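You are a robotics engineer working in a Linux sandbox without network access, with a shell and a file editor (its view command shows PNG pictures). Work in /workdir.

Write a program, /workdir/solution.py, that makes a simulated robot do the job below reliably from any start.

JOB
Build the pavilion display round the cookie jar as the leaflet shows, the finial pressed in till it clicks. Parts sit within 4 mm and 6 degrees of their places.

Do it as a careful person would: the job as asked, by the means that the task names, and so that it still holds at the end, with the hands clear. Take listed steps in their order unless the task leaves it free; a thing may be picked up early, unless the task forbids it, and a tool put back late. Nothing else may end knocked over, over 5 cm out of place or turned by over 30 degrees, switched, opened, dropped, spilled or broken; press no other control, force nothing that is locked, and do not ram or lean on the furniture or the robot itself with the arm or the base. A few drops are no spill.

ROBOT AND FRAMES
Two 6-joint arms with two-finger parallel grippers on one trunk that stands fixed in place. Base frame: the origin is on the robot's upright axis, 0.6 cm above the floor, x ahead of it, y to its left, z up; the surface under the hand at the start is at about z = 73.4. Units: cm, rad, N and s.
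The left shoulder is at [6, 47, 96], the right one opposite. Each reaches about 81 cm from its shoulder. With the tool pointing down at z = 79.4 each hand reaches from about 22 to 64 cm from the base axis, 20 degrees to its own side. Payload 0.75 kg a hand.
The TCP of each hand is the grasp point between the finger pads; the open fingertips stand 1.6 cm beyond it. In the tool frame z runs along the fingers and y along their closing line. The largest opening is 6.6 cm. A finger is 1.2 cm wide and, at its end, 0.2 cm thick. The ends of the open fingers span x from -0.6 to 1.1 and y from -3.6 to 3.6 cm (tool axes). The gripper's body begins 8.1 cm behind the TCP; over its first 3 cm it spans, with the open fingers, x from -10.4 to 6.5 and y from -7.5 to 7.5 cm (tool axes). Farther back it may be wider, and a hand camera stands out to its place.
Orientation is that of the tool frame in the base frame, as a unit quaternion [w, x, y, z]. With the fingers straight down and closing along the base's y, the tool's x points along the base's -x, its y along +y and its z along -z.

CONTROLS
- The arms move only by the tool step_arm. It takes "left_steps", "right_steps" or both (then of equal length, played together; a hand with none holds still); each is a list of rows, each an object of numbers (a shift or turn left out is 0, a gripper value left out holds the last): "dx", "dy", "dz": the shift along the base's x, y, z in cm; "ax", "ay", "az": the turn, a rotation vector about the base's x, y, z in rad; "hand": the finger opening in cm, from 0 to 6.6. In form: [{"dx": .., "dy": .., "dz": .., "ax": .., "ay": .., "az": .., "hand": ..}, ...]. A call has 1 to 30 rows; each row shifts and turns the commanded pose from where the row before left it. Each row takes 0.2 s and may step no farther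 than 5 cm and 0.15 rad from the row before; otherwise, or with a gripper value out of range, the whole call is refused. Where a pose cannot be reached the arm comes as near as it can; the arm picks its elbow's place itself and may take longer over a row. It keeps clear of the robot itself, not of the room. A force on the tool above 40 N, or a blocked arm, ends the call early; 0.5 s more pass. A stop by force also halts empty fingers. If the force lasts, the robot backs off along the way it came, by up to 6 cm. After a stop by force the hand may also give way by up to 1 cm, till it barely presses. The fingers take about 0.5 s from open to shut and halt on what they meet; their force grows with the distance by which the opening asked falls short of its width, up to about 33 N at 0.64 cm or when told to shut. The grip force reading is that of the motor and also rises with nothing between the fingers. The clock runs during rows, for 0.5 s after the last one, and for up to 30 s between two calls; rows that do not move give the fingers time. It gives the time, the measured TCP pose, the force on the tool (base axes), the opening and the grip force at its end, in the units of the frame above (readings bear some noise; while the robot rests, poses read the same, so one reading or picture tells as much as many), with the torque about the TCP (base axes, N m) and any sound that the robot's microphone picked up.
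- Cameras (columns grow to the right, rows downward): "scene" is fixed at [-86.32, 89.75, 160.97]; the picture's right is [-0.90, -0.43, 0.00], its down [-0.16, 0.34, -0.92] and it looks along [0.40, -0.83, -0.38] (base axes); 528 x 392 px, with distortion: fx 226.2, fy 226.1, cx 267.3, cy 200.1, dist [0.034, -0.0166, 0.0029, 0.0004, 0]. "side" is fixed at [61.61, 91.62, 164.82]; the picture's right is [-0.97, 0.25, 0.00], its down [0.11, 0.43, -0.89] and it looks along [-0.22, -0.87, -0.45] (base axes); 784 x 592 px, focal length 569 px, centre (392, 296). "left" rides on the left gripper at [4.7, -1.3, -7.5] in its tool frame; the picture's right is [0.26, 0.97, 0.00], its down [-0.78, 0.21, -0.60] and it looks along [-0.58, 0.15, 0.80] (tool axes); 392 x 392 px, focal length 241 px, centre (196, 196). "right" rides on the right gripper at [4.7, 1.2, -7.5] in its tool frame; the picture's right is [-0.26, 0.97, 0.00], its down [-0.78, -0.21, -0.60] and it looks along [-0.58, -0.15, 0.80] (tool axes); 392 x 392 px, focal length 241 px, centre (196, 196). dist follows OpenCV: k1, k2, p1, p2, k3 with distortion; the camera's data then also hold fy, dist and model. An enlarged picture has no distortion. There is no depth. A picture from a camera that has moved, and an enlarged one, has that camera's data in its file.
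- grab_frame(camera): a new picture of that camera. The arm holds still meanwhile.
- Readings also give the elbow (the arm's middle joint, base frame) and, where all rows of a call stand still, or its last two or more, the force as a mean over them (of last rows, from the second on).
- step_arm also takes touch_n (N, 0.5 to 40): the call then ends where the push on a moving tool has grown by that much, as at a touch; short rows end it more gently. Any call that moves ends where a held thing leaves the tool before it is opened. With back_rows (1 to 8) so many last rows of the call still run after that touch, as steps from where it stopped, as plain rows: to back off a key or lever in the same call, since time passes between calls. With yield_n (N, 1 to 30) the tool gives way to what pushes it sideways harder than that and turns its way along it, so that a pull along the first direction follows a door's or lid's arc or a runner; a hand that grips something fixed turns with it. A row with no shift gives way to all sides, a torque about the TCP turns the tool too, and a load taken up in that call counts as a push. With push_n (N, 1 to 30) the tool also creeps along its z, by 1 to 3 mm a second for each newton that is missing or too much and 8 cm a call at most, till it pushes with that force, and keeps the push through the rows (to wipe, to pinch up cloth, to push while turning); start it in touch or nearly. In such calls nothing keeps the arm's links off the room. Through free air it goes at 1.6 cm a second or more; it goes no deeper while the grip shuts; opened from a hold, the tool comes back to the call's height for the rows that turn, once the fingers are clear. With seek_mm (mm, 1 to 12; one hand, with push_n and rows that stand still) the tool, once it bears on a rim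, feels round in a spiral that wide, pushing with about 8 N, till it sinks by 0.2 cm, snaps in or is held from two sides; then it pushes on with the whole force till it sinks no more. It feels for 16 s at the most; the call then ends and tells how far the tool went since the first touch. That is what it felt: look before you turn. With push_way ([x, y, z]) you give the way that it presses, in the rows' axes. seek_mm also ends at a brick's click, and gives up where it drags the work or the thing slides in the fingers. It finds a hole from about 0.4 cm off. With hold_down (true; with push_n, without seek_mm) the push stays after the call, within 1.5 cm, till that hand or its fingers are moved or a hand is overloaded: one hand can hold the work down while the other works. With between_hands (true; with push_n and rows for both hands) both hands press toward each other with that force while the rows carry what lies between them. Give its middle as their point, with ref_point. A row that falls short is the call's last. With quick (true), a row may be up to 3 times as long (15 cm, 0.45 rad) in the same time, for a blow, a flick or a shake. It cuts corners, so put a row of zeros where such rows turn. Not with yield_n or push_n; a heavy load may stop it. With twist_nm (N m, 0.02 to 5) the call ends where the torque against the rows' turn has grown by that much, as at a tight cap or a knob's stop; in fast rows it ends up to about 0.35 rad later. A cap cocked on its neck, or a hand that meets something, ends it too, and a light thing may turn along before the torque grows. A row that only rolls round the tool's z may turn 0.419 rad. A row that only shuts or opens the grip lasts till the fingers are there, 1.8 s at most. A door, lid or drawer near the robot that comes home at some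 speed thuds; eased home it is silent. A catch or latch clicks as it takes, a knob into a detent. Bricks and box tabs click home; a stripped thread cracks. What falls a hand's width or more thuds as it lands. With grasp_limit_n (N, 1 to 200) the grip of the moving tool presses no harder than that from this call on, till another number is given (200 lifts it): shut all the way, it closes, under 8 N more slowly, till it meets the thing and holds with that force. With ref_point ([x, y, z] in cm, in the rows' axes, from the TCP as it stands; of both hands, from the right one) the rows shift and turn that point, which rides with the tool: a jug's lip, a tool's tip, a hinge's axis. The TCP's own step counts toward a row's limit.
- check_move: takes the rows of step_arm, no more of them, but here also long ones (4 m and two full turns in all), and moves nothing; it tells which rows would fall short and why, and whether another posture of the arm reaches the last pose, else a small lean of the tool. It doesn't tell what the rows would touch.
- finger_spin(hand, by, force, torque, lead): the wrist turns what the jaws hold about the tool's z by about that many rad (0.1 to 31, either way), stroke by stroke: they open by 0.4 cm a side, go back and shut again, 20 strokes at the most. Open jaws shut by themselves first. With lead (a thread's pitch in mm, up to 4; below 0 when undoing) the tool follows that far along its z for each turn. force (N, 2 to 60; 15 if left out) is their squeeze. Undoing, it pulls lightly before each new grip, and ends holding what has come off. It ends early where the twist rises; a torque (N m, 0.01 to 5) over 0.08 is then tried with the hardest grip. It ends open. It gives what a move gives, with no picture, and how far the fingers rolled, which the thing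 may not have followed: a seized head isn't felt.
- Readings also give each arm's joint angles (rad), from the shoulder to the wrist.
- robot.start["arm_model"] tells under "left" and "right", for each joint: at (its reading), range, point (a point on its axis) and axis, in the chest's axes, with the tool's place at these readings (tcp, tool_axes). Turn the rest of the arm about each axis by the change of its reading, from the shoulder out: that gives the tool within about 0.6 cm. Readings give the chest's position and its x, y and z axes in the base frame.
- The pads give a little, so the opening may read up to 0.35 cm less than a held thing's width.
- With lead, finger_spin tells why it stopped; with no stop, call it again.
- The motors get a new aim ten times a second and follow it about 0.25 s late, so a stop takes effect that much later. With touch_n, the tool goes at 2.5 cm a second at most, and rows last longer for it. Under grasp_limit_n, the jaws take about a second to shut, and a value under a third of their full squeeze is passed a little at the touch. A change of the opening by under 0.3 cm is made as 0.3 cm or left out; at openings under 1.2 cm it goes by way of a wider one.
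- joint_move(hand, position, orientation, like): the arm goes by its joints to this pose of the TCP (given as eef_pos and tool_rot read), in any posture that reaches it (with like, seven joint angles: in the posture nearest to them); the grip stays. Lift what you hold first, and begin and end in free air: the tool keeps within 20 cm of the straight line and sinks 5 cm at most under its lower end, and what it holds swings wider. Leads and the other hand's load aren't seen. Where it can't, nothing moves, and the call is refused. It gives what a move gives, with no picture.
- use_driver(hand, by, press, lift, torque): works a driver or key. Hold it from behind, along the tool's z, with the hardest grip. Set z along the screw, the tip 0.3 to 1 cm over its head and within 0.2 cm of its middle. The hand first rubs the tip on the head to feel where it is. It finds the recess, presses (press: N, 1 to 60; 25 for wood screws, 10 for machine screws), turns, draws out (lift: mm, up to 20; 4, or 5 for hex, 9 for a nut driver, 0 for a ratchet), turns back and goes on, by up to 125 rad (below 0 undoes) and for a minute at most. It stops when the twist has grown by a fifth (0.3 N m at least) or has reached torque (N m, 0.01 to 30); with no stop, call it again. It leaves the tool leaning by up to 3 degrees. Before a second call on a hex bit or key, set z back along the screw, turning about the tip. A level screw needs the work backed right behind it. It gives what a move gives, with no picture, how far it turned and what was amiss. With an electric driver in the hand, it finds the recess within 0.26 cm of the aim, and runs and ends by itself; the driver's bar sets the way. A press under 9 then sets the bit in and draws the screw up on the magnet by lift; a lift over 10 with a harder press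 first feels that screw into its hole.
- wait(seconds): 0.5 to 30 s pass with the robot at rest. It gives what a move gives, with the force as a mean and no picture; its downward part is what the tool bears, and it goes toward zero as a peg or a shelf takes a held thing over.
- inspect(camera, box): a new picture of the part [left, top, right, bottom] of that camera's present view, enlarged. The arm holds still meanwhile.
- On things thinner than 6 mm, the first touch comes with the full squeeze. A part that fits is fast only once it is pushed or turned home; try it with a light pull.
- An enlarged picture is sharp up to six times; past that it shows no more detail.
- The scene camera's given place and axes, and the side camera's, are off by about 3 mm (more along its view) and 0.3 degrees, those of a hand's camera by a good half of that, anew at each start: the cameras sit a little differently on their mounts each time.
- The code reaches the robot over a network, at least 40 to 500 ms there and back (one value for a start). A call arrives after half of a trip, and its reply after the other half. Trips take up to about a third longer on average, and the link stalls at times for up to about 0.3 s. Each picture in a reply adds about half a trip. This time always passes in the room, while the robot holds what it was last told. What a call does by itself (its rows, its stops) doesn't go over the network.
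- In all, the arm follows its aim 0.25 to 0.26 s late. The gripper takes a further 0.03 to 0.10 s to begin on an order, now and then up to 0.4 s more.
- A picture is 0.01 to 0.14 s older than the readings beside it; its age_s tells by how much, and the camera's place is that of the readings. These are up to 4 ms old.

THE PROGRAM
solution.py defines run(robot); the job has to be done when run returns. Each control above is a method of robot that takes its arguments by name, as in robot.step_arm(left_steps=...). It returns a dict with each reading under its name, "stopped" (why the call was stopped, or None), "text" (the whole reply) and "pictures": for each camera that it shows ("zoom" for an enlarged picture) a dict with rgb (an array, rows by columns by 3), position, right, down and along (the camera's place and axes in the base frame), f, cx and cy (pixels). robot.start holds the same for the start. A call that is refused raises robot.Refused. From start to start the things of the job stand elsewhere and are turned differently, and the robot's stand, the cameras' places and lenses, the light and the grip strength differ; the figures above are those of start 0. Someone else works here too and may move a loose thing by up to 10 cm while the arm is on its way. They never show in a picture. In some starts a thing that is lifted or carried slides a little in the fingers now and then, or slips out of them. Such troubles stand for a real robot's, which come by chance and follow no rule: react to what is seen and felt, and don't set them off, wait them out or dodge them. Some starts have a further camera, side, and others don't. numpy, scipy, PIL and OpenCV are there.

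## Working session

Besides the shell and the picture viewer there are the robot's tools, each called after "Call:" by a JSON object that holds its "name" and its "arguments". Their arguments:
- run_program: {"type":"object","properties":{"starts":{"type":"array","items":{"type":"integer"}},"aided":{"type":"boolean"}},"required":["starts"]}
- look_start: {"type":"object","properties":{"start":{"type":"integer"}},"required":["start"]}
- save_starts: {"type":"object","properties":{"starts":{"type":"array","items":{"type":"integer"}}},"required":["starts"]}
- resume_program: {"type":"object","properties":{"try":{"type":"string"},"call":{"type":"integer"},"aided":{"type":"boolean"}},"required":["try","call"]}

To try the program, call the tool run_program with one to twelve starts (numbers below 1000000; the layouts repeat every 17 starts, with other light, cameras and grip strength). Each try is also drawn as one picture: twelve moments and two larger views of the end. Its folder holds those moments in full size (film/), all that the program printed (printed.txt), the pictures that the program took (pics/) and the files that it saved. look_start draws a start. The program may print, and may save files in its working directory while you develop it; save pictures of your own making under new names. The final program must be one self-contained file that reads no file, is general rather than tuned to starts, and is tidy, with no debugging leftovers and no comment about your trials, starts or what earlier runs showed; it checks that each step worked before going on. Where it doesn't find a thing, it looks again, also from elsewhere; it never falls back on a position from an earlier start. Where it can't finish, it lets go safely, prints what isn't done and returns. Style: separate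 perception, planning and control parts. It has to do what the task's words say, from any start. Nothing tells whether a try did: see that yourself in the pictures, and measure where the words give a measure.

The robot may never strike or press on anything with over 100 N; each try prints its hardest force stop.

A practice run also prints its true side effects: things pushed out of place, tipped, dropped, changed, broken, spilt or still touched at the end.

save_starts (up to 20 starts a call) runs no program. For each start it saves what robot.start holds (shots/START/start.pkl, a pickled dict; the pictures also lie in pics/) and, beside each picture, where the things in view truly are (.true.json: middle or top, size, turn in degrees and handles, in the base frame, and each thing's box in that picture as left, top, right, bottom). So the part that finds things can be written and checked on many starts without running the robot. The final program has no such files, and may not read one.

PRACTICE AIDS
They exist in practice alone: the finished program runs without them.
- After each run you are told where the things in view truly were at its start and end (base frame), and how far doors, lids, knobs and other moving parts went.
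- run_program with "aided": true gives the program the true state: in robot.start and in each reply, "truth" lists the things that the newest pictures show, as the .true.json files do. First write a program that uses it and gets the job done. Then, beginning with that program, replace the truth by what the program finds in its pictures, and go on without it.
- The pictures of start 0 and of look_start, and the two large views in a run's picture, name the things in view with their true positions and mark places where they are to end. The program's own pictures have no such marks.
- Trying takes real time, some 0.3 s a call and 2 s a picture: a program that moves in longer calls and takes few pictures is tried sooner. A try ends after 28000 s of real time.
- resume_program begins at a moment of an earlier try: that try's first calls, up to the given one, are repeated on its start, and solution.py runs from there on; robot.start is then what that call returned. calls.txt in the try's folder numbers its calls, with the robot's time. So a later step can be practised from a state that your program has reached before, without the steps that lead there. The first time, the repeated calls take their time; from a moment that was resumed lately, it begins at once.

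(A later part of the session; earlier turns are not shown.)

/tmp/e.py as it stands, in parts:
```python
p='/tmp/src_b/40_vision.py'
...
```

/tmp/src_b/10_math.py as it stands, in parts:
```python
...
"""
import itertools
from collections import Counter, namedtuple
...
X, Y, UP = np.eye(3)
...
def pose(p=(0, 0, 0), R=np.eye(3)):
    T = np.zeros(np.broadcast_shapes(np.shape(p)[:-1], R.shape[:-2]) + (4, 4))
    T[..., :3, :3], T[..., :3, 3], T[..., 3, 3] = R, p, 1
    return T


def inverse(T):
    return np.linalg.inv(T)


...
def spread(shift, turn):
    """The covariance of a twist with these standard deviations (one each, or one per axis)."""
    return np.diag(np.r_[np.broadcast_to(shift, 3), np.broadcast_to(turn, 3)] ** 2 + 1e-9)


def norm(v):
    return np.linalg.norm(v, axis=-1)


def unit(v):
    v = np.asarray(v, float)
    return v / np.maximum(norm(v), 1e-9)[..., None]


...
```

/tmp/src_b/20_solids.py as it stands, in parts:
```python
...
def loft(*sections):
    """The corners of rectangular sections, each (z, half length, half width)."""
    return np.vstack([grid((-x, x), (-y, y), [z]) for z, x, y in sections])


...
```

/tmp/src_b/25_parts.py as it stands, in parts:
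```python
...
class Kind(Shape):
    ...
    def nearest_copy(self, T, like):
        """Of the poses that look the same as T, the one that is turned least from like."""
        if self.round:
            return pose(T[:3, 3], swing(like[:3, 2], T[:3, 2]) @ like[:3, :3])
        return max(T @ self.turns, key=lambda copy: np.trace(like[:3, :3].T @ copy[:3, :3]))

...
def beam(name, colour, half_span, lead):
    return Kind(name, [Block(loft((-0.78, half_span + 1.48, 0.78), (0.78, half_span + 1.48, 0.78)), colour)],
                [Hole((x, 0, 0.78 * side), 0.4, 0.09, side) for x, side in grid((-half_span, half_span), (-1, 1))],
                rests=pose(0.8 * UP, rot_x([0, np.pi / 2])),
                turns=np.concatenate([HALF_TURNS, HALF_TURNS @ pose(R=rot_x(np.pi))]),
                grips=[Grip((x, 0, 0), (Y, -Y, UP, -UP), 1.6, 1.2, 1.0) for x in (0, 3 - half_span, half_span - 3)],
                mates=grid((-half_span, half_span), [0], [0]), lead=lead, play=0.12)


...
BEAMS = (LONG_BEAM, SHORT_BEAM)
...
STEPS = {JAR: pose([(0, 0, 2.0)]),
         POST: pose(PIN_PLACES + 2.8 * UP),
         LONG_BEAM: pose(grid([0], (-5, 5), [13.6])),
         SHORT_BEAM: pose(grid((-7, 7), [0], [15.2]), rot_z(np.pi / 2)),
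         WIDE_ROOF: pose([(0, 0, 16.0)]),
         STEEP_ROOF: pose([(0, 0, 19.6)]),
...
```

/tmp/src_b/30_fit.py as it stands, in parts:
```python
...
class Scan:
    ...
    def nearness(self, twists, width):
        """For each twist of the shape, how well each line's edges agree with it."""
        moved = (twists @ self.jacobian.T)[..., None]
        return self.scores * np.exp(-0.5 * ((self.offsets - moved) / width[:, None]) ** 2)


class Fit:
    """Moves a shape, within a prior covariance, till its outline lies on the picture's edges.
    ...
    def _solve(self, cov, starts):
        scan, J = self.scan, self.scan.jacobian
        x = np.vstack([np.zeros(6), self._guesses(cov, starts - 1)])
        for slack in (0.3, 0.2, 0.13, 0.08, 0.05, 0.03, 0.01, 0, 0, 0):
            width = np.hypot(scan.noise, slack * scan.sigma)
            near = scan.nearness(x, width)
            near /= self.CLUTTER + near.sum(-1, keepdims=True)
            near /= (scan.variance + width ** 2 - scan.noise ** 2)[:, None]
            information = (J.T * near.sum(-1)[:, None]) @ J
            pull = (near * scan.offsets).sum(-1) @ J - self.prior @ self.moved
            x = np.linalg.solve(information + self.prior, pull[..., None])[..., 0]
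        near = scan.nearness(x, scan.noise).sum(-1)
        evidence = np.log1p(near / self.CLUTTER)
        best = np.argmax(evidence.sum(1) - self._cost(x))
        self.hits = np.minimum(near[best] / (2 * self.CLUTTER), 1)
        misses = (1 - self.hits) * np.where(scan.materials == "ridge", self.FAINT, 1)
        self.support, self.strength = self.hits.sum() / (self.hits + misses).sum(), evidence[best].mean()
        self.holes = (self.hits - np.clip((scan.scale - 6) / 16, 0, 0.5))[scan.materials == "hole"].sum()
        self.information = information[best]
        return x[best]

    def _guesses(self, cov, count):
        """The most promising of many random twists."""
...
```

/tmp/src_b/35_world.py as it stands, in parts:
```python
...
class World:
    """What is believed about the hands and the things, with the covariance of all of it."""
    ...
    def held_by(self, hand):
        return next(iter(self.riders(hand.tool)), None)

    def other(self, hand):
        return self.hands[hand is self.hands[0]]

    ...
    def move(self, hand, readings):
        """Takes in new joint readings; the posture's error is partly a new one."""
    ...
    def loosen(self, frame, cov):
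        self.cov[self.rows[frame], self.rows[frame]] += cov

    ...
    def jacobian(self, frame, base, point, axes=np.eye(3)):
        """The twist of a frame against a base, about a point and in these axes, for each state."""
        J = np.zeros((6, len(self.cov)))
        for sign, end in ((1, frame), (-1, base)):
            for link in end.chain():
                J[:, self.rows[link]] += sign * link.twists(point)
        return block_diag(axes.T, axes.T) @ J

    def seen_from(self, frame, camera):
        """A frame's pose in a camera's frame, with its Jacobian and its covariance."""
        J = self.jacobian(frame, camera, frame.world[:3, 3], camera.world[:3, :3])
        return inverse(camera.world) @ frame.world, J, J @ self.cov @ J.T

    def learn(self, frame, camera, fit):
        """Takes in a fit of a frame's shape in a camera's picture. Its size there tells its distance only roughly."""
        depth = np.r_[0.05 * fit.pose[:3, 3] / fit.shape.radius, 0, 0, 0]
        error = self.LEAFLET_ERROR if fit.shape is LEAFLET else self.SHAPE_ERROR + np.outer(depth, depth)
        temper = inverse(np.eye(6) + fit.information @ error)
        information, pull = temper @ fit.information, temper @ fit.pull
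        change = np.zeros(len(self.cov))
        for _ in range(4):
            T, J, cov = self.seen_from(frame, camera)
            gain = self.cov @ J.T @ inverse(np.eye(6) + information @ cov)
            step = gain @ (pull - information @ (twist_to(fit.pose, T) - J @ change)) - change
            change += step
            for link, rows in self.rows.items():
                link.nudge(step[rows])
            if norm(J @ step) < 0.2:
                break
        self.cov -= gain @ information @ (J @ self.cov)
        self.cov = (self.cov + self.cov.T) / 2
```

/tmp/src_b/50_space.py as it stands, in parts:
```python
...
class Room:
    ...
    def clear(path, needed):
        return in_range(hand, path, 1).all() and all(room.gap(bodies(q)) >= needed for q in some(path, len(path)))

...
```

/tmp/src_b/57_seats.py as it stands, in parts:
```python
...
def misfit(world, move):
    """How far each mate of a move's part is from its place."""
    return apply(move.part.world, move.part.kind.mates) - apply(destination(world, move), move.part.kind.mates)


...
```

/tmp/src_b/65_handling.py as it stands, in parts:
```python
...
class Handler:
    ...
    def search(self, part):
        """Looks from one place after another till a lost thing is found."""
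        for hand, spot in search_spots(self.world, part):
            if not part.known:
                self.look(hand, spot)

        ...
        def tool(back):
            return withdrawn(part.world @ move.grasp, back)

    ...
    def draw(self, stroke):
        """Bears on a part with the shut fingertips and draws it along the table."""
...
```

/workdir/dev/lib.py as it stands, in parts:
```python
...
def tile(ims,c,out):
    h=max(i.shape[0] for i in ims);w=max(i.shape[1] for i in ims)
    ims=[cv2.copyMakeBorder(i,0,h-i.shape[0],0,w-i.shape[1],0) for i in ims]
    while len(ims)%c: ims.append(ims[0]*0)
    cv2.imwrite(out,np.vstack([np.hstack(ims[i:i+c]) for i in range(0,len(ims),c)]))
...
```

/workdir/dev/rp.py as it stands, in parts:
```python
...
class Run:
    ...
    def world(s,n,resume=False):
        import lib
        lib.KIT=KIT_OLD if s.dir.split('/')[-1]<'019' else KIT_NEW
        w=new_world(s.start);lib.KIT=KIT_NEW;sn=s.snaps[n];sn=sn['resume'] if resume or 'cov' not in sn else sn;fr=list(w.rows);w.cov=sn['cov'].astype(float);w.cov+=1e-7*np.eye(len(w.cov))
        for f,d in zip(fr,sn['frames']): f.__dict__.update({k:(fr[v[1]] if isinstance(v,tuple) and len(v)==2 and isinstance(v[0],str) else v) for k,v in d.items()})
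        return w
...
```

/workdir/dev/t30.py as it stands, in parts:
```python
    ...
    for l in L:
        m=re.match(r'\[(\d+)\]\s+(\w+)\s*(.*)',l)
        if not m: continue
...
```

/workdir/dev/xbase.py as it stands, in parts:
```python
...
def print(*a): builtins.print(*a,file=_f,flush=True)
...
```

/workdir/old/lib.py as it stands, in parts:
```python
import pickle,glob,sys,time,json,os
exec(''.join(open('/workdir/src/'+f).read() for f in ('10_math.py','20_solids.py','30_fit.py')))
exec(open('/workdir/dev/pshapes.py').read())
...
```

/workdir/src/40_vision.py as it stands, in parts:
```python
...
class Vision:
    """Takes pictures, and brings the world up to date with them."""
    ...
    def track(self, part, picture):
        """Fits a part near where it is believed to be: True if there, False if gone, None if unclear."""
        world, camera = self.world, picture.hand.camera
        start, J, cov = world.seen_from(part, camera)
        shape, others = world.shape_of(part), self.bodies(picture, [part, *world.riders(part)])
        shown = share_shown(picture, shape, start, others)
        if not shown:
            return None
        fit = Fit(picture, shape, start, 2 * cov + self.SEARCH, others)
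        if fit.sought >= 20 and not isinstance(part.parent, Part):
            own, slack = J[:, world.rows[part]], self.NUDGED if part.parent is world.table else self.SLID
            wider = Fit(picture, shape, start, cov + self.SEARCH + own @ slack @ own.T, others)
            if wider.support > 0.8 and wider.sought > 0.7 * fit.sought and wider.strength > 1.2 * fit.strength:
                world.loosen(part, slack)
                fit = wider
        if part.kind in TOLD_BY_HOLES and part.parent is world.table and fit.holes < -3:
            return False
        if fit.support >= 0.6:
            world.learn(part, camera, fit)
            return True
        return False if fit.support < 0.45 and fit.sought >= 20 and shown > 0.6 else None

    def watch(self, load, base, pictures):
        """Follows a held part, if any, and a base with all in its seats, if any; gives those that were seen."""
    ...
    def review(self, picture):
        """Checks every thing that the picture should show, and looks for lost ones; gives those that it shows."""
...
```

View /tmp/m.png

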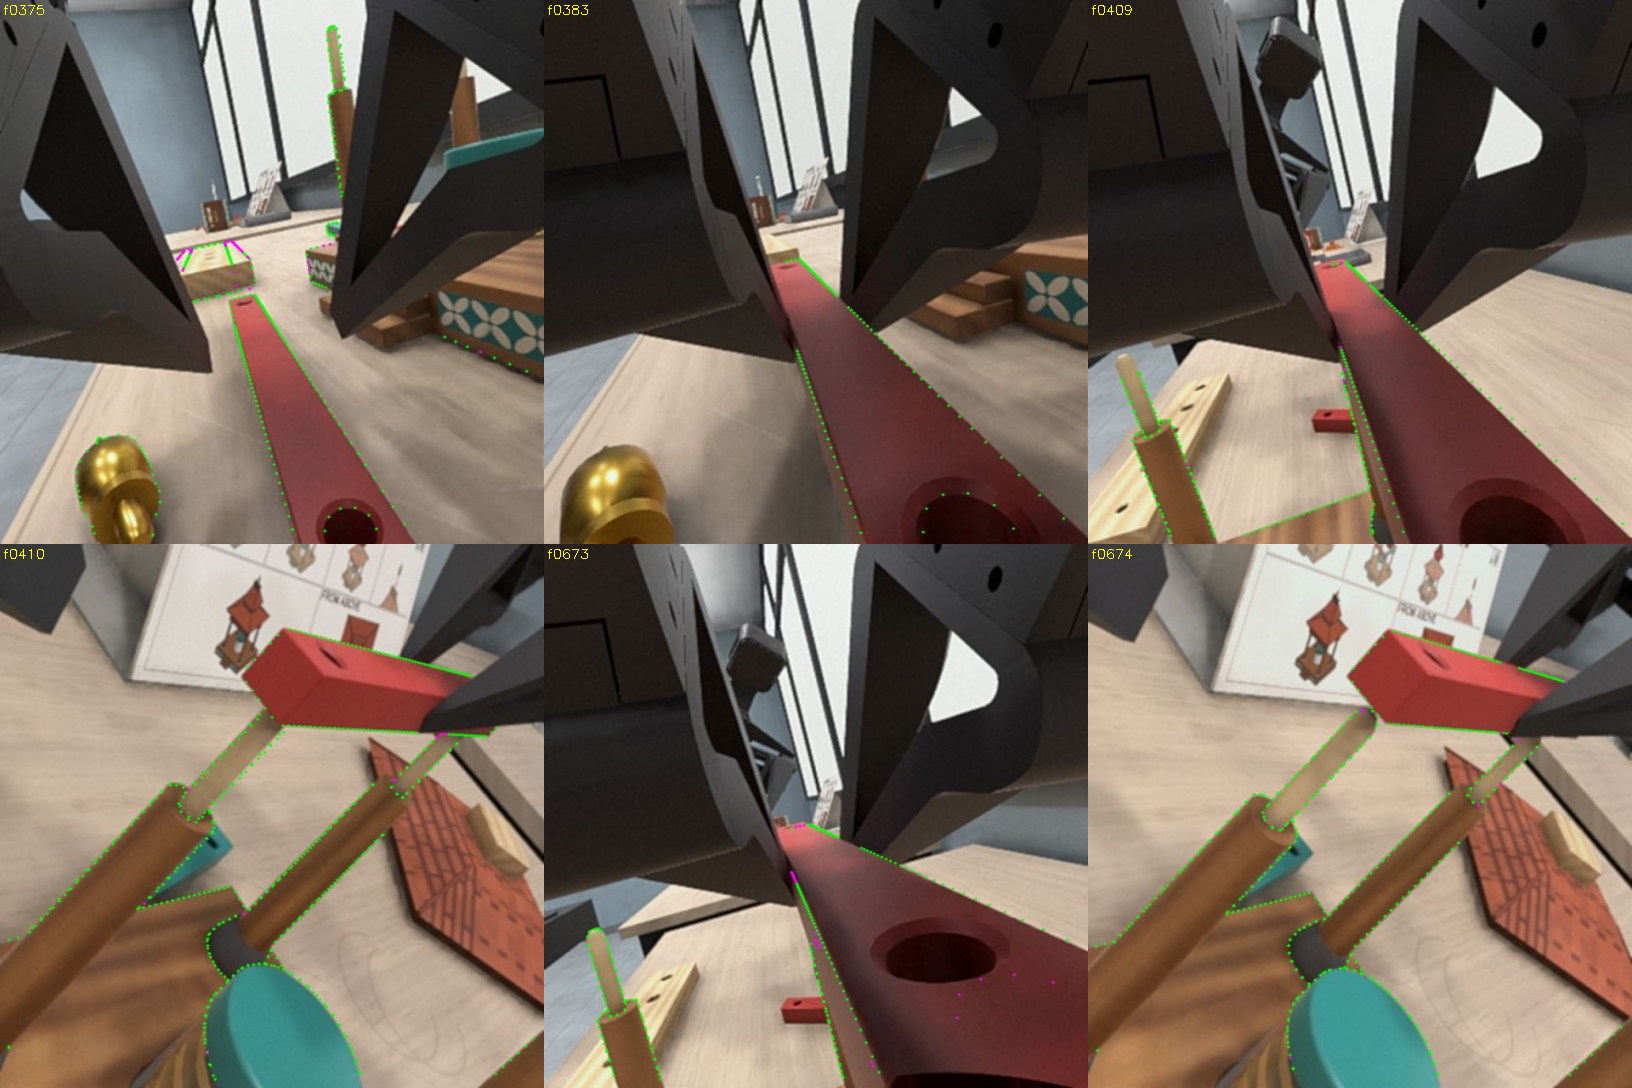

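```bash
cd /workdir; python dev/mont.py /tmp/m.png runs/026_start794646/f0{488,492,495,499,500,568}.jpg -c 3 -s 0.85 -r; cat src/20_solids.py | sed -n 1,220p
```

```text
# =============================================================================
# Models: convex solids, holes, and the shapes made of them
# =============================================================================


class Solid:
    """A convex body. One without a material is not looked for in pictures."""

    def __init__(self, corners, material=None):
        self.corners, self.material = np.array(corners, float), material
        hull = ConvexHull(self.corners)
        self.triangles = self.corners[hull.simplices]
        self.planes = np.unique(hull.equations.round(5), axis=0)
        self.middle = (self.corners.min(0) + self.corners.max(0)) / 2
        self.radius = norm(self.corners - self.middle).max()

    def distance(self, points):
        """A lower bound on the distance from each point; below zero inside."""
        return (points @ self.planes[:, :3].T + self.planes[:, 3]).max(-1)

    def hides(self, points, eye, swell):
        """Whether the solid, swollen by so much, lies between each point and the eye."""
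        a = points @ self.planes[:, :3].T + (self.planes[:, 3] - swell)
        b = self.planes[:, :3] @ eye + self.planes[:, 3] - swell
        t = a / np.where(np.abs(a - b) < 1e-9, 1e-9, a - b)
        enter = np.where(a > 0, t, 0).max(1)
        leave = np.where(b > 0, t, 1).min(1)
        return (enter < leave) & ~((a > 0) & (b > 0)).any(1)

    def surface(self, spacing):
        points = []
        for a, b, c in self.triangles:
            count = int(1.5 * norm([b - a, c - a, c - b]).max() / spacing) + 1
            i, j = np.tril_indices(count + 1)
            points.append(a + (np.outer(i, b - a) + np.outer(j, c - b)) / count)
        points = np.vstack([self.corners] + points)
        return points[np.unique(np.rint(points / spacing) @ (1e6, 1e3, 1), return_index=True)[1]]


class Block(Solid):
    """A solid with straight edges."""

    TRIM = 0.1

    def __init__(self, corners, material=None):
        super().__init__(corners, material)
        on = np.abs(self.corners @ self.planes[:, :3].T + self.planes[:, 3]) < 1e-3
        self.edges = [(self.corners[i], self.corners[j], self.planes[on[i] & on[j]])
                      for i, j in itertools.combinations(range(len(on)), 2)
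                      if (on[i] & on[j]).sum() == 2]

    def outline(self, eye, spacing):
        """Yields points, tangents and outward normals of the silhouette from the eye."""
        for a, b, faces in self.edges:
            front = faces[:, :3] @ eye + faces[:, 3] > 0
            if front[0] != front[1]:
                yield segment(a, b, faces[:, :3].sum(0), spacing, self.TRIM)


class Hip(Block):
    """A hipped roof. Ribs cover its sloping edges, so only the level ones are outlined."""

    TRIM = 0.5

    def __init__(self, corners):
        super().__init__(corners, "tile")
        self.edges = [e for e in self.edges if e[0][2] == e[1][2]]


class Turned(Solid):
    """A solid of revolution with the profile (z, radius) about the z of a frame."""

    def __init__(self, profile, material=None, frame=np.eye(4)):
        super().__init__(apply(frame, [(r * np.cos(a), r * np.sin(a), z)
                                       for z, r in profile for a in around(12)]), material)
        self.frame, self.profile = frame, np.array(profile, float)
        step = np.diff(self.profile, axis=0)
        self.normals = np.vstack([(-1, 0), unit(np.c_[-step[:, 1], step[:, 0]]), (1, 0)])

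    def outline(self, eye, spacing):
        R = self.frame[:3, :3]
        for points, tangents, normals in self._outline(apply(inverse(self.frame), eye), spacing):
            yield apply(self.frame, points), tangents @ R.T, normals @ R.T

    def _outline(self, eye, spacing):
        off_axis = max(norm(eye[:2]), 1e-6)
        for k, (z, r) in enumerate(self.profile):
            points, tangents, radial = circle(z * UP, r, spacing)
            below, above = (nz * UP + nr * radial for nz, nr in self.normals[k:k + 2])
            keep = (((eye - points) * below).sum(1) > 0) != (((eye - points) * above).sum(1) > 0)
            yield points[keep], tangents[keep], (below + above)[keep]
        for (z0, r0), (z1, r1), (nz, nr) in zip(self.profile, self.profile[1:], self.normals[1:]):
            cosine = (r0 + (z0 - eye[2]) * nz / nr) / off_axis
            if abs(cosine) < 1:
                for radial in rot_z(heading(eye) + np.arccos(cosine) * np.array([-1, 1])) @ X:
                    yield segment(r0 * radial + z0 * UP, r1 * radial + z1 * UP,
                                  nz * UP + nr * radial, spacing, 0.03)


class Hole:
    """A chamfered bore in a face that looks along +z or -z; it shows as a dark spot."""

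    material = "hole"

    def __init__(self, mouth, radius, chamfer, facing=1):
        self.mouth = np.array(mouth, float)
        self.radius, self.chamfer, self.out = radius, chamfer, facing * UP

    def outline(self, eye, spacing):
        if unit(eye - self.mouth) @ self.out < 0.3:
            return
        points, tangents, radial = circle(self.mouth - self.chamfer * self.out, self.radius,
                                          min(spacing, self.radius * 0.6))
        rays = eye - points
        points = points + rays * (self.chamfer / (rays @ self.out))[:, None]
        keep = norm(points - self.mouth) < self.radius + self.chamfer
        yield points[keep], tangents[keep], radial[keep]


def segment(a, b, normal, spacing, trim):
    way, length = unit(b - a), norm(b - a) - 2 * trim
    count = max(int(length / spacing + 0.7), 0)
    along = trim + (np.arange(count) + 0.5) * length / max(count, 1)
    return a + along[:, None] * way, np.tile(way, (count, 1)), np.tile(normal, (count, 1))


def circle(centre, radius, spacing):
    axes = rot_z(around(max(int(2 * np.pi * radius / spacing), 6)))
    return centre + radius * axes[..., 0], axes[..., 1], axes[..., 0]


def loft(*sections):
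    """The corners of rectangular sections, each (z, half length, half width)."""
    return np.vstack([grid((-x, x), (-y, y), [z]) for z, x, y in sections])


def ribs(foot, head, radius):
    """The rods along the four sloping edges of a roof, from one section to another."""
    return [Turned([(0, radius), (norm(b - a), radius)], "tile", pose(a, swing(UP, b - a)))
            for a, b in zip(loft(foot), loft(head))]


def passes(body, rays, eye, swell):
    """Whether each ray from the eye passes through the bounding sphere of a solid or shape."""
    to = body.middle - eye
    return to @ to - np.maximum(rays @ to, 0) ** 2 < (body.radius + 2 * abs(swell)) ** 2


class Shape:
    """Solids and holes in one frame, and a skin of points on them."""

    def __init__(self, solids, holes=(), spacing=0.6):
        self.solids, self.holes = list(solids), list(holes)
        self._enclose(np.vstack([s.corners for s in self.solids]))
        skins = [s.surface(spacing) for s in self.solids]
        self.skin = np.vstack(skins)
        self.materials = np.repeat([s.material or "" for s in self.solids], [len(s) for s in skins])

    def _enclose(self, corners):
        self.corners, self.low, self.high = corners, corners.min(0), corners.max(0)
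        self.middle = (self.low + self.high) / 2
        self.radius = norm(corners - self.middle).max()

    def gap(self, points, most):
        """A lower bound, capped at most, on the distance to the nearest of the points."""
        points = points[((points > self.low - most) & (points < self.high + most)).all(1)]
        return min(s.distance(points).min(initial=most) for s in self.solids) if len(points) else most

    def hides(self, points, eye, swell, material=None):
        hidden = np.zeros(len(points), bool)
        rays = unit(points - eye)
        if passes(self, rays, eye, swell).any():
            for solid in self.solids:
                if material in (None, solid.material):
                    near = passes(solid, rays, eye, swell) & ~hidden
                    if near.any():
                        hidden[near] = solid.hides(points[near], eye, swell)
        return hidden

    def runs(self, eye, spacing):
        return [(*run, np.full(len(run[0]), feature.material))
                for feature in self.solids + self.holes if feature.material
                for run in feature.outline(eye, spacing)]

    def outline(self, eye, spacing):
        """Points, tangents, normals, materials and edge numbers of what shows from the eye."""
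        runs = [(*np.zeros((3, 0, 3)), np.full(0, ""))] + self.runs(eye, spacing)
        columns = [np.concatenate(c) for c in zip(*runs)]
        columns.append(np.repeat(np.arange(len(runs)), [len(run[0]) for run in runs]))
        shown = ~self.hides(columns[0], eye, -0.01)
        return [c[shown] for c in columns]


class Group(Shape):
    """Bodies, each (shape, pose), that are looked for as one."""

    def __init__(self, bodies):
        self.bodies = bodies
        self._enclose(np.vstack([apply(T, shape.corners) for shape, T in bodies]))
        self.skin = np.vstack([apply(T, shape.skin) for shape, T in bodies])
        self.materials = np.concatenate([shape.materials for shape, _ in bodies])

    def hides(self, points, eye, swell, material=None):
        return hidden_by(self.bodies, points, eye, swell, material)

    def runs(self, eye, spacing):
        return [(apply(T, points), tangents @ T[:3, :3].T, normals @ T[:3, :3].T, materials)
                for shape, T in self.bodies
                for points, tangents, normals, materials in shape.runs(apply(inverse(T), eye), spacing)]


def hidden_by(bodies, points, eye, swell, material=None):
    """Whether any of the bodies, each (shape, pose), lies between each point and the eye."""
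    hidden = np.zeros(len(points), bool)
    for shape, T in bodies:
        R, origin = T[:3, :3], T[:3, 3]
        hidden |= shape.hides((points - origin) @ R, (eye - origin) @ R, swell, material)
    return hidden
```

View /tmp/m.png

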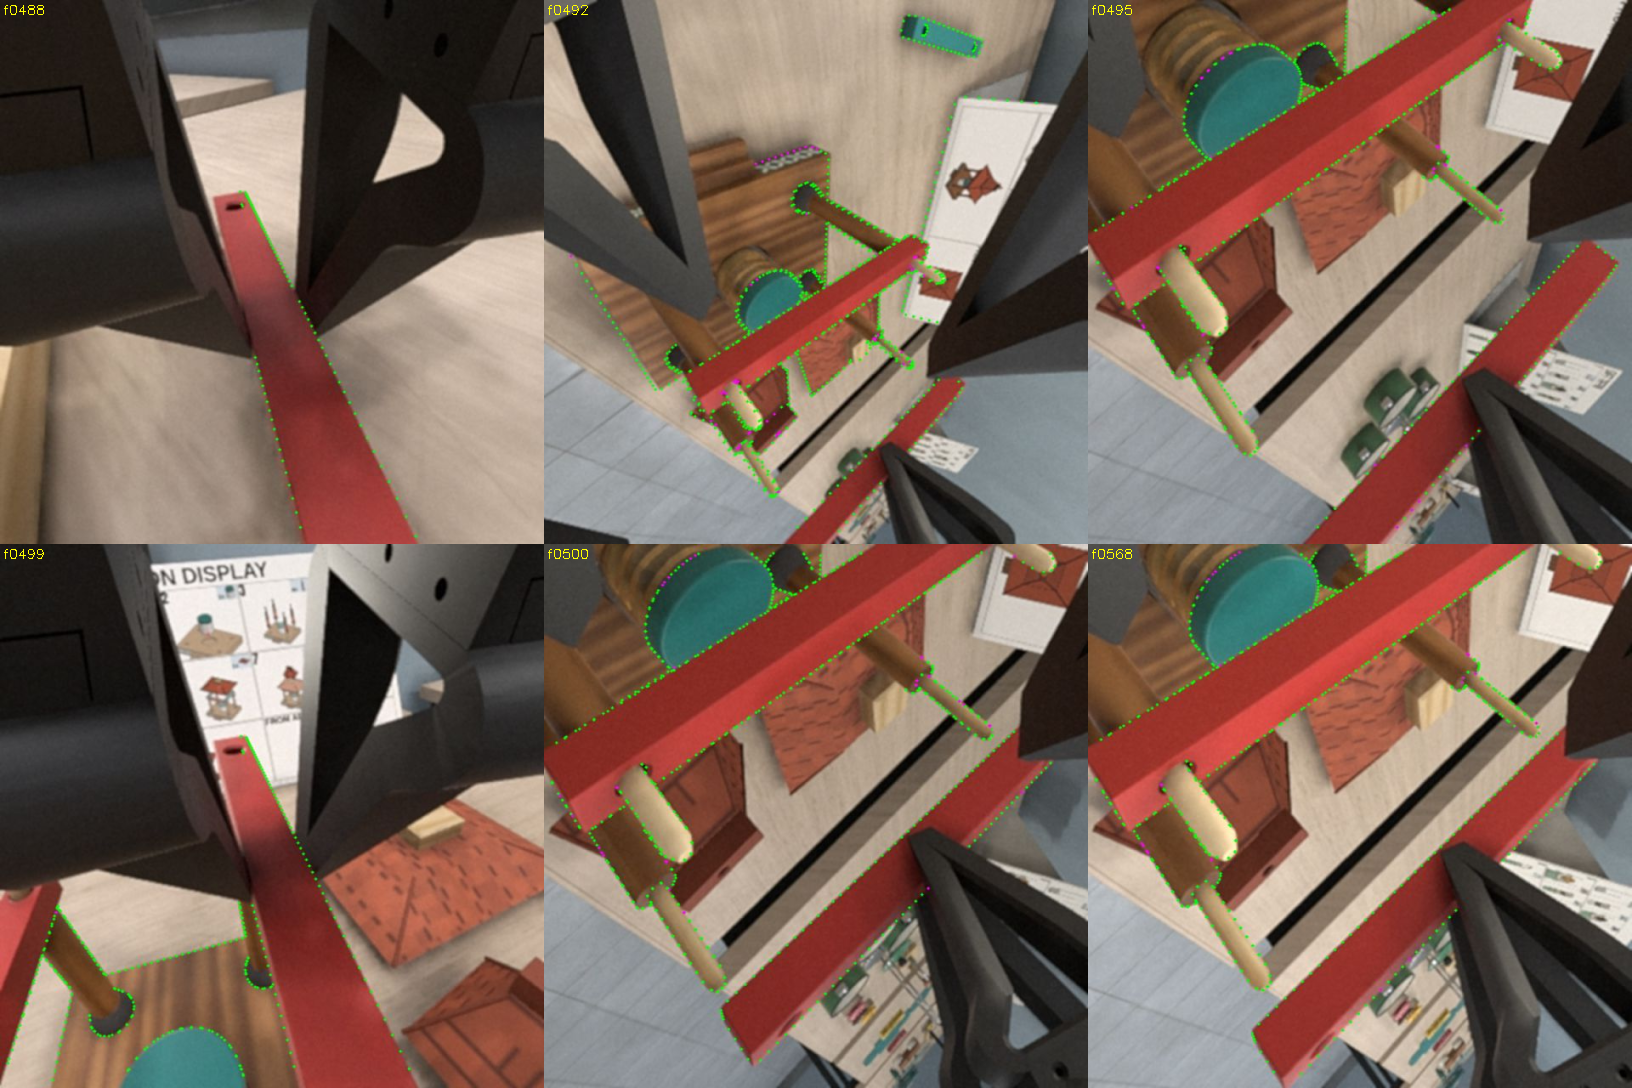

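```bash
cd /workdir/dev; cat > t31.py <<'EOF'
from rp import *
R=Run(sys.argv[1]);A=[];_i=Fit.__init__
def ini(s,*a): _i(s,*a);A.append(s)
Fit.__init__=ini
Z=[]
for n in map(int,sys.argv[2:]):
    w,pic=R.pic(n);v=Vision(None,w);p=[w.held_by(h) for h in w.hands if w.held_by(h)][0]
    w.loosen(p,v.SLID/16)
    T0=p.local.copy();st,J,cov=w.seen_from(p,pic.hand.camera);ax=st[:3,0]
    A.clear();r=v.track(p,pic)
    print(n,pic.hand.name,'local',T0[:3,3],'sd along %.2f'%np.sqrt(ax@cov[:3,:3]@ax),'->',p.local[:3,3],'seen moved',(w.seen_from(p,pic.hand.camera)[0]-st)[:3,3]@st[:3,:3])
    for f in A:
        if f.support:
            a=np.r_[f.pose[:3,0],0,0,0];k=np.abs(f.scan.jacobian@a)>.5
            print('    sup %.2f n %d str %.2f'%(f.support,f.sought,f.strength),'moved',f.moved[:3]@st[:3,:3],'info along %.1f'%(a@f.information@a),'pull along %.1f'%(a@f.pull),'end pts',k.sum(),f.hits[k].sum().round(1))
            Z.append(draw(pic,[f],1)[::-1,::-1])
tile(Z[:12],4,'/tmp/m.png')
EOF
python t31.py 026_start794646 488 492 495 494 500 499; python t31.py 026_start84136 383 388 391 390 395 394 410 409
```

```text
488 right local [ 0.458 -0.     1.158] sd along 0.25 -> [ 0.695 -0.079  1.292] seen moved [ 0.183  0.086 -0.204]
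    sup 0.96 n 73 str 2.56 moved [ 0.186  0.103 -0.238] info along 248.1 pull along 1.3 end pts 5 2.0
    sup 1.00 n 76 str 2.63 moved [-0.451  0.077 -0.142] info along 333.0 pull along -1.0 end pts 3 3.0
492 left local [ 0.695 -0.079  1.292] sd along 0.35 -> [ 0.709 -0.086  1.179] seen moved [0.059 0.182 0.339]
    sup 0.97 n 41 str 2.24 moved [0.056 0.27  0.328] info along 20.7 pull along -0.3 end pts 3 2.0
    sup 0.94 n 43 str 2.24 moved [-0.427  0.119  0.377] info along 438.4 pull along -1.0 end pts 3 3.0
495 left local [ 1.111 -0.075  1.151] sd along 0.25 -> [ 0.674 -0.08   1.295] seen moved [-0.633 -0.114  0.048]
    sup 0.94 n 80 str 2.36 moved [-0.657 -0.144  0.051] info along 1810.3 pull along -5.7 end pts 7 7.0
    sup 0.93 n 80 str 2.34 moved [-0.735 -0.045  0.04 ] info along 1793.5 pull along -1.8 end pts 7 7.0
494 right local [ 1.111 -0.075  1.151] sd along 0.22 -> [ 1.218 -0.097  1.21 ] seen moved [ 0.084  0.024 -0.088]
    sup 0.95 n 71 str 2.39 moved [ 0.066  0.04  -0.115] info along 254.8 pull along 1.6 end pts 5 1.8
    sup 0.94 n 71 str 2.39 moved [ 0.074  0.042 -0.122] info along 259.2 pull along 0.2 end pts 5 1.9
500 left local [ 1.496 -0.017  0.828] sd along 0.18 -> [ 1.503 -0.015  0.883] seen moved [-0.014 -0.019 -0.069]
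    sup 0.87 n 96 str 2.21 moved [-0.008 -0.038 -0.067] info along 20.7 pull along -0.2 end pts 7 0.0
    sup 0.98 n 93 str 2.53 moved [-0.996 -0.024 -0.069] info along 9087.1 pull along -2.5 end pts 8 8.0
499 right local [ 1.496 -0.017  0.828] sd along 0.17 -> [1.511 0.001 0.771] seen moved [ 0.032 -0.019  0.05 ]
    sup 0.94 n 82 str 2.42 moved [ 0.051 -0.036  0.086] info along 174.4 pull along 0.8 end pts 6 1.1
    sup 1.00 n 79 str 2.56 moved [-1.036 -0.055  0.161] info along 334.3 pull along -2.7 end pts 3 3.0
383 right local [0.222 0.    1.263] sd along 0.25 -> [ 0.134 -0.104  1.528] seen moved [ 0.258 -0.118 -0.14 ]
    sup 0.98 n 95 str 2.29 moved [ 0.301 -0.14  -0.159] info along 2772.0 pull along 2.1 end pts 9 9.0
    sup 1.00 n 94 str 2.31 moved [ 0.311 -0.143 -0.165] info along 2771.3 pull along 0.6 end pts 9 9.0
388 left local [ 0.134 -0.104  1.528] sd along 0.25 -> [ 0.179 -0.099  1.386] seen moved [-0.283  0.126  0.194]
    sup 0.96 n 50 str 2.30 moved [-0.383  0.101  0.18 ] info along 349.9 pull along -3.0 end pts 5 4.0
    sup 0.96 n 49 str 2.34 moved [-0.515  0.061  0.157] info along 350.1 pull along -1.2 end pts 5 4.0
391 left local [ 0.166 -0.087  1.432] sd along 0.20 -> [ 0.144 -0.088  1.356] seen moved [-0.054  0.028  0.081]
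    sup 1.00 n 121 str 2.58 moved [-0.065  0.025  0.081] info along 1458.3 pull along -0.8 end pts 14 14.0
    sup 0.99 n 119 str 2.56 moved [-0.093  0.012  0.075] info along 1460.6 pull along -0.3 end pts 14 14.0
390 right local [ 0.166 -0.087  1.432] sd along 0.16 -> [ 0.206 -0.124  1.516] seen moved [ 0.028 -0.038 -0.092]
    sup 0.99 n 93 str 2.44 moved [ 0.059 -0.065 -0.11 ] info along 2983.5 pull along 1.1 end pts 8 8.0
    sup 0.99 n 96 str 2.32 moved [ 0.152 -0.033 -0.044] info along 2597.9 pull along 0.3 end pts 9 8.4
395 left local [ 0.274 -0.09   1.308] sd along 0.17 -> [ 0.493 -0.087  1.355] seen moved [-0.155  0.069 -0.221]
    sup 0.95 n 125 str 2.33 moved [-0.22   0.054 -0.236] info along 1771.6 pull along -3.8 end pts 13 12.0
    sup 0.94 n 125 str 2.37 moved [-0.313  0.023 -0.26 ] info along 1779.5 pull along -0.8 end pts 13 12.0
394 right local [ 0.274 -0.09   1.308] sd along 0.16 -> [ 0.222 -0.117  1.455] seen moved [ 0.138 -0.025 -0.075]
    sup 0.94 n 100 str 2.29 moved [ 0.199 -0.054 -0.106] info along 3063.8 pull along 4.0 end pts 8 7.0
    sup 0.95 n 105 str 2.23 moved [ 0.189 -0.053 -0.098] info along 2790.7 pull along 0.6 end pts 9 8.0
410 left local [ 0.494 -0.1    1.193] sd along 0.18 -> [ 0.441 -0.1    1.144] seen moved [0.008 0.017 0.097]
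    sup 0.98 n 121 str 2.41 moved [0.046 0.029 0.107] info along 1906.7 pull along 0.6 end pts 12 12.0
    sup 0.98 n 120 str 2.43 moved [0.047 0.028 0.108] info along 1908.6 pull along 0.1 end pts 12 12.0
409 right local [ 0.494 -0.1    1.193] sd along 0.16 -> [ 0.244 -0.117  1.407] seen moved [ 0.329 -0.018  0.011]
    sup 0.95 n 104 str 2.26 moved [ 0.4   -0.041 -0.021] info along 3116.6 pull along 8.1 end pts 8 7.0
    sup 0.97 n 103 str 2.30 moved [ 0.42  -0.047 -0.034] info along 3106.7 pull along 1.1 end pts 8 7.0
```

```bash
cd /workdir/dev; cat > t32.py <<'EOF'
# replays each seating's pictures; at the last measure the part has entered, so the sideways misfit is the estimate's error
from rp import *
import re
from collections import namedtuple
M=namedtuple('M','part base place hand')
def seats(name):
    cur=None
    for l in open(f'/workdir/runs/{name}/out.txt'):
        m=re.match(r'\[(\d+)\]\s+(\w+)\s*(.*)',l)
        if not m: continue
        n,w,r=int(m[1]),m[2],m[3]
        if w=='SET':
            cur=dict(n0=n,kind=re.sub(r'\d','',r.split()[0]),hand=r.split()[1],ms=[],re=0,place=np.array(re.search(r'to plinth \[(.*?)\]',r)[1].split(),float)) if 'to plinth' in r else None
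        elif cur is None: continue
        elif w=='misfit': cur['ms'].append(n)
        elif w=='RETRY': cur['re']+=1
        elif w=='letgo': yield cur;cur=None
for name in sys.argv[1:]:
    R=Run(name)
    for c in seats(name):
        if c['kind'] not in os.environ.get('K','long short'): continue
        ns=[n for n in sorted(R.files) if c['n0']<n<=c['ms'][-1]]
        w=R.world(ns[0]);v=Vision(None,w);v.mounted=set(w.hands);v.spot=lambda *a:False
        h=w.hands[c['hand']=='right'];p=w.held_by(h)
        W=R.world(ns[-1]);P=W.held_by(W.hands[c['hand']=='right'])
        seat=min(STEPS[p.kind],key=lambda s:norm(s[:3,3]-c['place']))
        mv=M(p,w.plinth,p.kind.nearest_copy(seat,inverse(W.plinth.world)@P.world),h)
        def get(n):
            W=R.world(n)
            for a,b in zip(w.hands,W.hands): w.move(a,b.readings);a.opening=b.opening
            pic=R.pic(n,w)[1];w.loosen(pic.hand.tool,World.READING_ERROR);return pic
        for n in ns:
            if n in c['ms']:
                pics=[get(n)]+([get(n-1)] if R.snaps[n]['hand']!=c['hand'] else [])
                v.watch(p,w.plinth,pics[::-1] if os.environ.get('OWN') else pics)
            elif n+1 in c['ms']: pass
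            elif R.snaps[n]['hand']==c['hand']: v.watch(p,None,[get(n)])
            else: v.review(get(n))
        if not w.plinth.known: print(name,'plinth lost',file=sys.stderr);continue
        off=misfit(w,mv);s=unit((p.middle-w.other(h).camera.world[:3,3])*(1,1,0))
        print(json.dumps(dict(run=name,n=c['n0'],kind=c['kind'],re=c['re'],cos=round(abs(s@h.tool.world[:3,1]),2),err=round(norm(off[:,:2]).max(),3),depth=round(off.mean(0)@s,3),side=round(off.mean(0)@np.cross(UP,s),3),z=round(off[:,2].max()-p.kind.lead,2))),flush=True)
EOF
cat > t33.py <<'EOF'
import json,sys,numpy as np
for f in sys.argv[1:]:
    D=[json.loads(l) for l in open(f)];print(f)
    for k in('jar','post','long','short','wide','steep','finial'):
        for lo,hi in(((0,.5),(.5,1.1)) if k in('long','short') else ((0,1.1),)):
            s=[d for d in D if d['kind']==k and lo<=d['cos']<hi]
            if not s: continue
            e,dp,sd,z=(np.array([d[x] for d in s]) for x in('err','depth','side','z'))
            print(f"  {k:6} {lo} n={len(s)} rms {np.sqrt((e**2).mean()):.3f} >.25:{(e>.25).sum()} max {e.max():.2f} depth {dp.mean():+.3f}±{dp.std():.3f} side {sd.mean():+.3f}±{sd.std():.3f} z {z.mean():.2f}±{z.std():.2f}")
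EOF
R=$(ls ../runs | grep -E '^(023|024|026)_'); time (echo $R | xargs -n 3 -P 2 python t32.py > /tmp/A.json); python t33.py /tmp/A.json; grep -v '"re": 0' /tmp/A.json
```

```text
/tmp/A.json
  long   0 n=10 rms 0.307 >.25:7 max 0.44 depth +0.246±0.133 side -0.022±0.103 z -0.58±0.27
  long   0.5 n=62 rms 0.142 >.25:3 max 0.29 depth +0.003±0.092 side -0.049±0.076 z -0.47±0.16
  short  0 n=28 rms 0.114 >.25:0 max 0.22 depth +0.039±0.071 side -0.003±0.069 z -0.57±0.17
  short  0.5 n=44 rms 0.141 >.25:2 max 0.30 depth +0.037±0.094 side -0.028±0.076 z -0.47±0.17
{"run": "023_start1025", "n": 438, "kind": "long", "re": 4, "cos": 0.22, "err": 0.344, "depth": 0.34, "side": -0.047, "z": -0.34}
{"run": "023_start2012", "n": 491, "kind": "short", "re": 1, "cos": 0.53, "err": 0.044, "depth": 0.009, "side": -0.041, "z": -0.25}
{"run": "024_start358249", "n": 433, "kind": "long", "re": 1, "cos": 0.99, "err": 0.112, "depth": 0.047, "side": -0.1, "z": -0.65}
{"run": "024_start517846", "n": 377, "kind": "long", "re": 2, "cos": 0.34, "err": 0.444, "depth": 0.428, "side": 0.101, "z": -0.32}
{"run": "024_start692378", "n": 482, "kind": "long", "re": 2, "cos": 0.33, "err": 0.39, "depth": 0.386, "side": -0.032, "z": -0.86}
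{"run": "026_start620214", "n": 424, "kind": "long", "re": 4, "cos": 0.27, "err": 0.303, "depth": 0.3, "side": -0.03, "z": -1.07}
{"run": "026_start84136", "n": 569, "kind": "long", "re": 4, "cos": 0.27, "err": 0.374, "depth": 0.367, "side": 0.009, "z": -0.53}
{"run": "026_start794646", "n": 487, "kind": "long", "re": 6, "cos": 0.94, "err": 0.131, "depth": -0.104, "side": 0.021, "z": -0.52}
real	1m32.441s
user	3m0.251s
sys	0m1.151s
```

```bash
cd /workdir/dev; rm -rf /tmp/src_v; cp -r ../src /tmp/src_v; python - <<'EOF'
def sub(f,a,b):
    p='/tmp/src_v/'+f;s=open(p).read();assert a in s,a;open(p,'w').write(s.replace(a,b))
sub('10_math.py','import itertools','import itertools,os\nE=lambda k,d=0:float(os.environ.get(k,d))')
sub('35_world.py',"        error = self.LEAFLET_ERROR","""        if E('SW') and (E('SWALL') or fit.shape in BEAMS):
            depth = np.r_[E('SW') * fit.pose[:3, 3] / fit.extent, 0, 0, 0]
        if E('SWL') and (E('SWALL') or fit.shape in BEAMS):
            depth = E('SWL') * np.linalg.solve(fit.information + inverse(spread(1, 0.1)), fit.swell)
        error = self.LEAFLET_ERROR""")
sub('30_fit.py',"        near = scan.nearness(x, scan.noise).sum(-1)\n","        swell = (near.sum(-1) * scan.scale) @ J\n        near = scan.nearness(x, scan.noise).sum(-1)\n")
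sub('30_fit.py',"        self.information = information[best]\n","        self.information = information[best]\n        self.swell = swell[best]\n        self.extent = norm(np.cross((self.shape.corners - self.shape.middle) @ self.pose[:3, :3].T, unit(self.pose[:3, 3]))).max()\n")
sub('40_vision.py',"wider.strength > 1.2 * fit.strength:","(wider.strength > 1.2 * fit.strength or E('MS') and part.parent is not world.table and (1 - fit.support) * fit.sought - (1 - wider.support) * wider.sought > E('MS')):")
sub('25_parts.py',"loft((-0.78, half_span + 1.48, 0.78), (0.78, half_span + 1.48, 0.78))","loft((-E('BW',.78), half_span + E('BL',1.48), E('BW',.78)), (E('BW',.78), half_span + E('BL',1.48), E('BW',.78)))")
EOF
cat > var.sh <<'EOF'
R=$(ls ../runs | grep -E '^(023|024|026)_')
for v in "$@"; do f="/tmp/v_$(echo $v | tr ' =' '_-').json"; echo $R | env SRC=/tmp/src_v $v xargs -n 3 -P 2 python t32.py > $f; python t33.py $f; done
EOF
sh var.sh "OWN=1" "MS=2" "SWL=0.03" "BW=0.77" "SW=0.08"
```

```text
/tmp/v_OWN-1.json
  long   0 n=10 rms 0.299 >.25:6 max 0.45 depth +0.118±0.239 side -0.003±0.110 z -0.54±0.26
  long   0.5 n=62 rms 0.152 >.25:4 max 0.38 depth +0.015±0.099 side -0.051±0.076 z -0.47±0.16
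  short  0 n=28 rms 0.121 >.25:0 max 0.23 depth +0.050±0.077 side -0.000±0.067 z -0.58±0.18
  short  0.5 n=44 rms 0.144 >.25:3 max 0.31 depth +0.038±0.096 side -0.028±0.076 z -0.48±0.17
/tmp/v_MS-2.json
  long   0 n=10 rms 0.309 >.25:6 max 0.45 depth +0.140±0.238 side -0.000±0.113 z -0.55±0.26
  long   0.5 n=62 rms 0.159 >.25:5 max 0.43 depth +0.015±0.111 side -0.050±0.076 z -0.49±0.18
  short  0 n=28 rms 0.121 >.25:0 max 0.24 depth +0.044±0.079 side -0.002±0.069 z -0.57±0.17
  short  0.5 n=44 rms 0.168 >.25:3 max 0.51 depth +0.040±0.097 side -0.038±0.103 z -0.48±0.18
/tmp/v_SWL-0.03.json
  long   0 n=10 rms 0.330 >.25:5 max 0.70 depth +0.185±0.242 side -0.020±0.102 z -0.54±0.29
  long   0.5 n=62 rms 0.141 >.25:3 max 0.30 depth -0.002±0.090 side -0.050±0.077 z -0.47±0.17
  short  0 n=28 rms 0.115 >.25:0 max 0.21 depth +0.038±0.073 side -0.006±0.069 z -0.57±0.17
  short  0.5 n=44 rms 0.144 >.25:2 max 0.28 depth +0.034±0.095 side -0.030±0.077 z -0.47±0.17
/tmp/v_BW-0.77.json
  long   0 n=10 rms 0.246 >.25:4 max 0.35 depth +0.169±0.120 side -0.021±0.106 z -0.55±0.26
  long   0.5 n=62 rms 0.148 >.25:3 max 0.37 depth +0.010±0.093 side -0.050±0.077 z -0.47±0.16
  short  0 n=28 rms 0.119 >.25:0 max 0.23 depth +0.041±0.076 side -0.001±0.070 z -0.58±0.17
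  short  0.5 n=44 rms 0.148 >.25:3 max 0.30 depth +0.042±0.101 side -0.027±0.074 z -0.48±0.17
/tmp/v_SW-0.08.json
  long   0 n=10 rms 0.500 >.25:7 max 0.84 depth +0.387±0.288 side -0.035±0.104 z -0.60±0.28
  long   0.5 n=62 rms 0.143 >.25:3 max 0.29 depth +0.003±0.091 side -0.051±0.077 z -0.47±0.16
  short  0 n=28 rms 0.112 >.25:0 max 0.21 depth +0.036±0.070 side -0.003±0.068 z -0.57±0.18
  short  0.5 n=44 rms 0.144 >.25:3 max 0.30 depth +0.038±0.097 side -0.027±0.076 z -0.47±0.17
```

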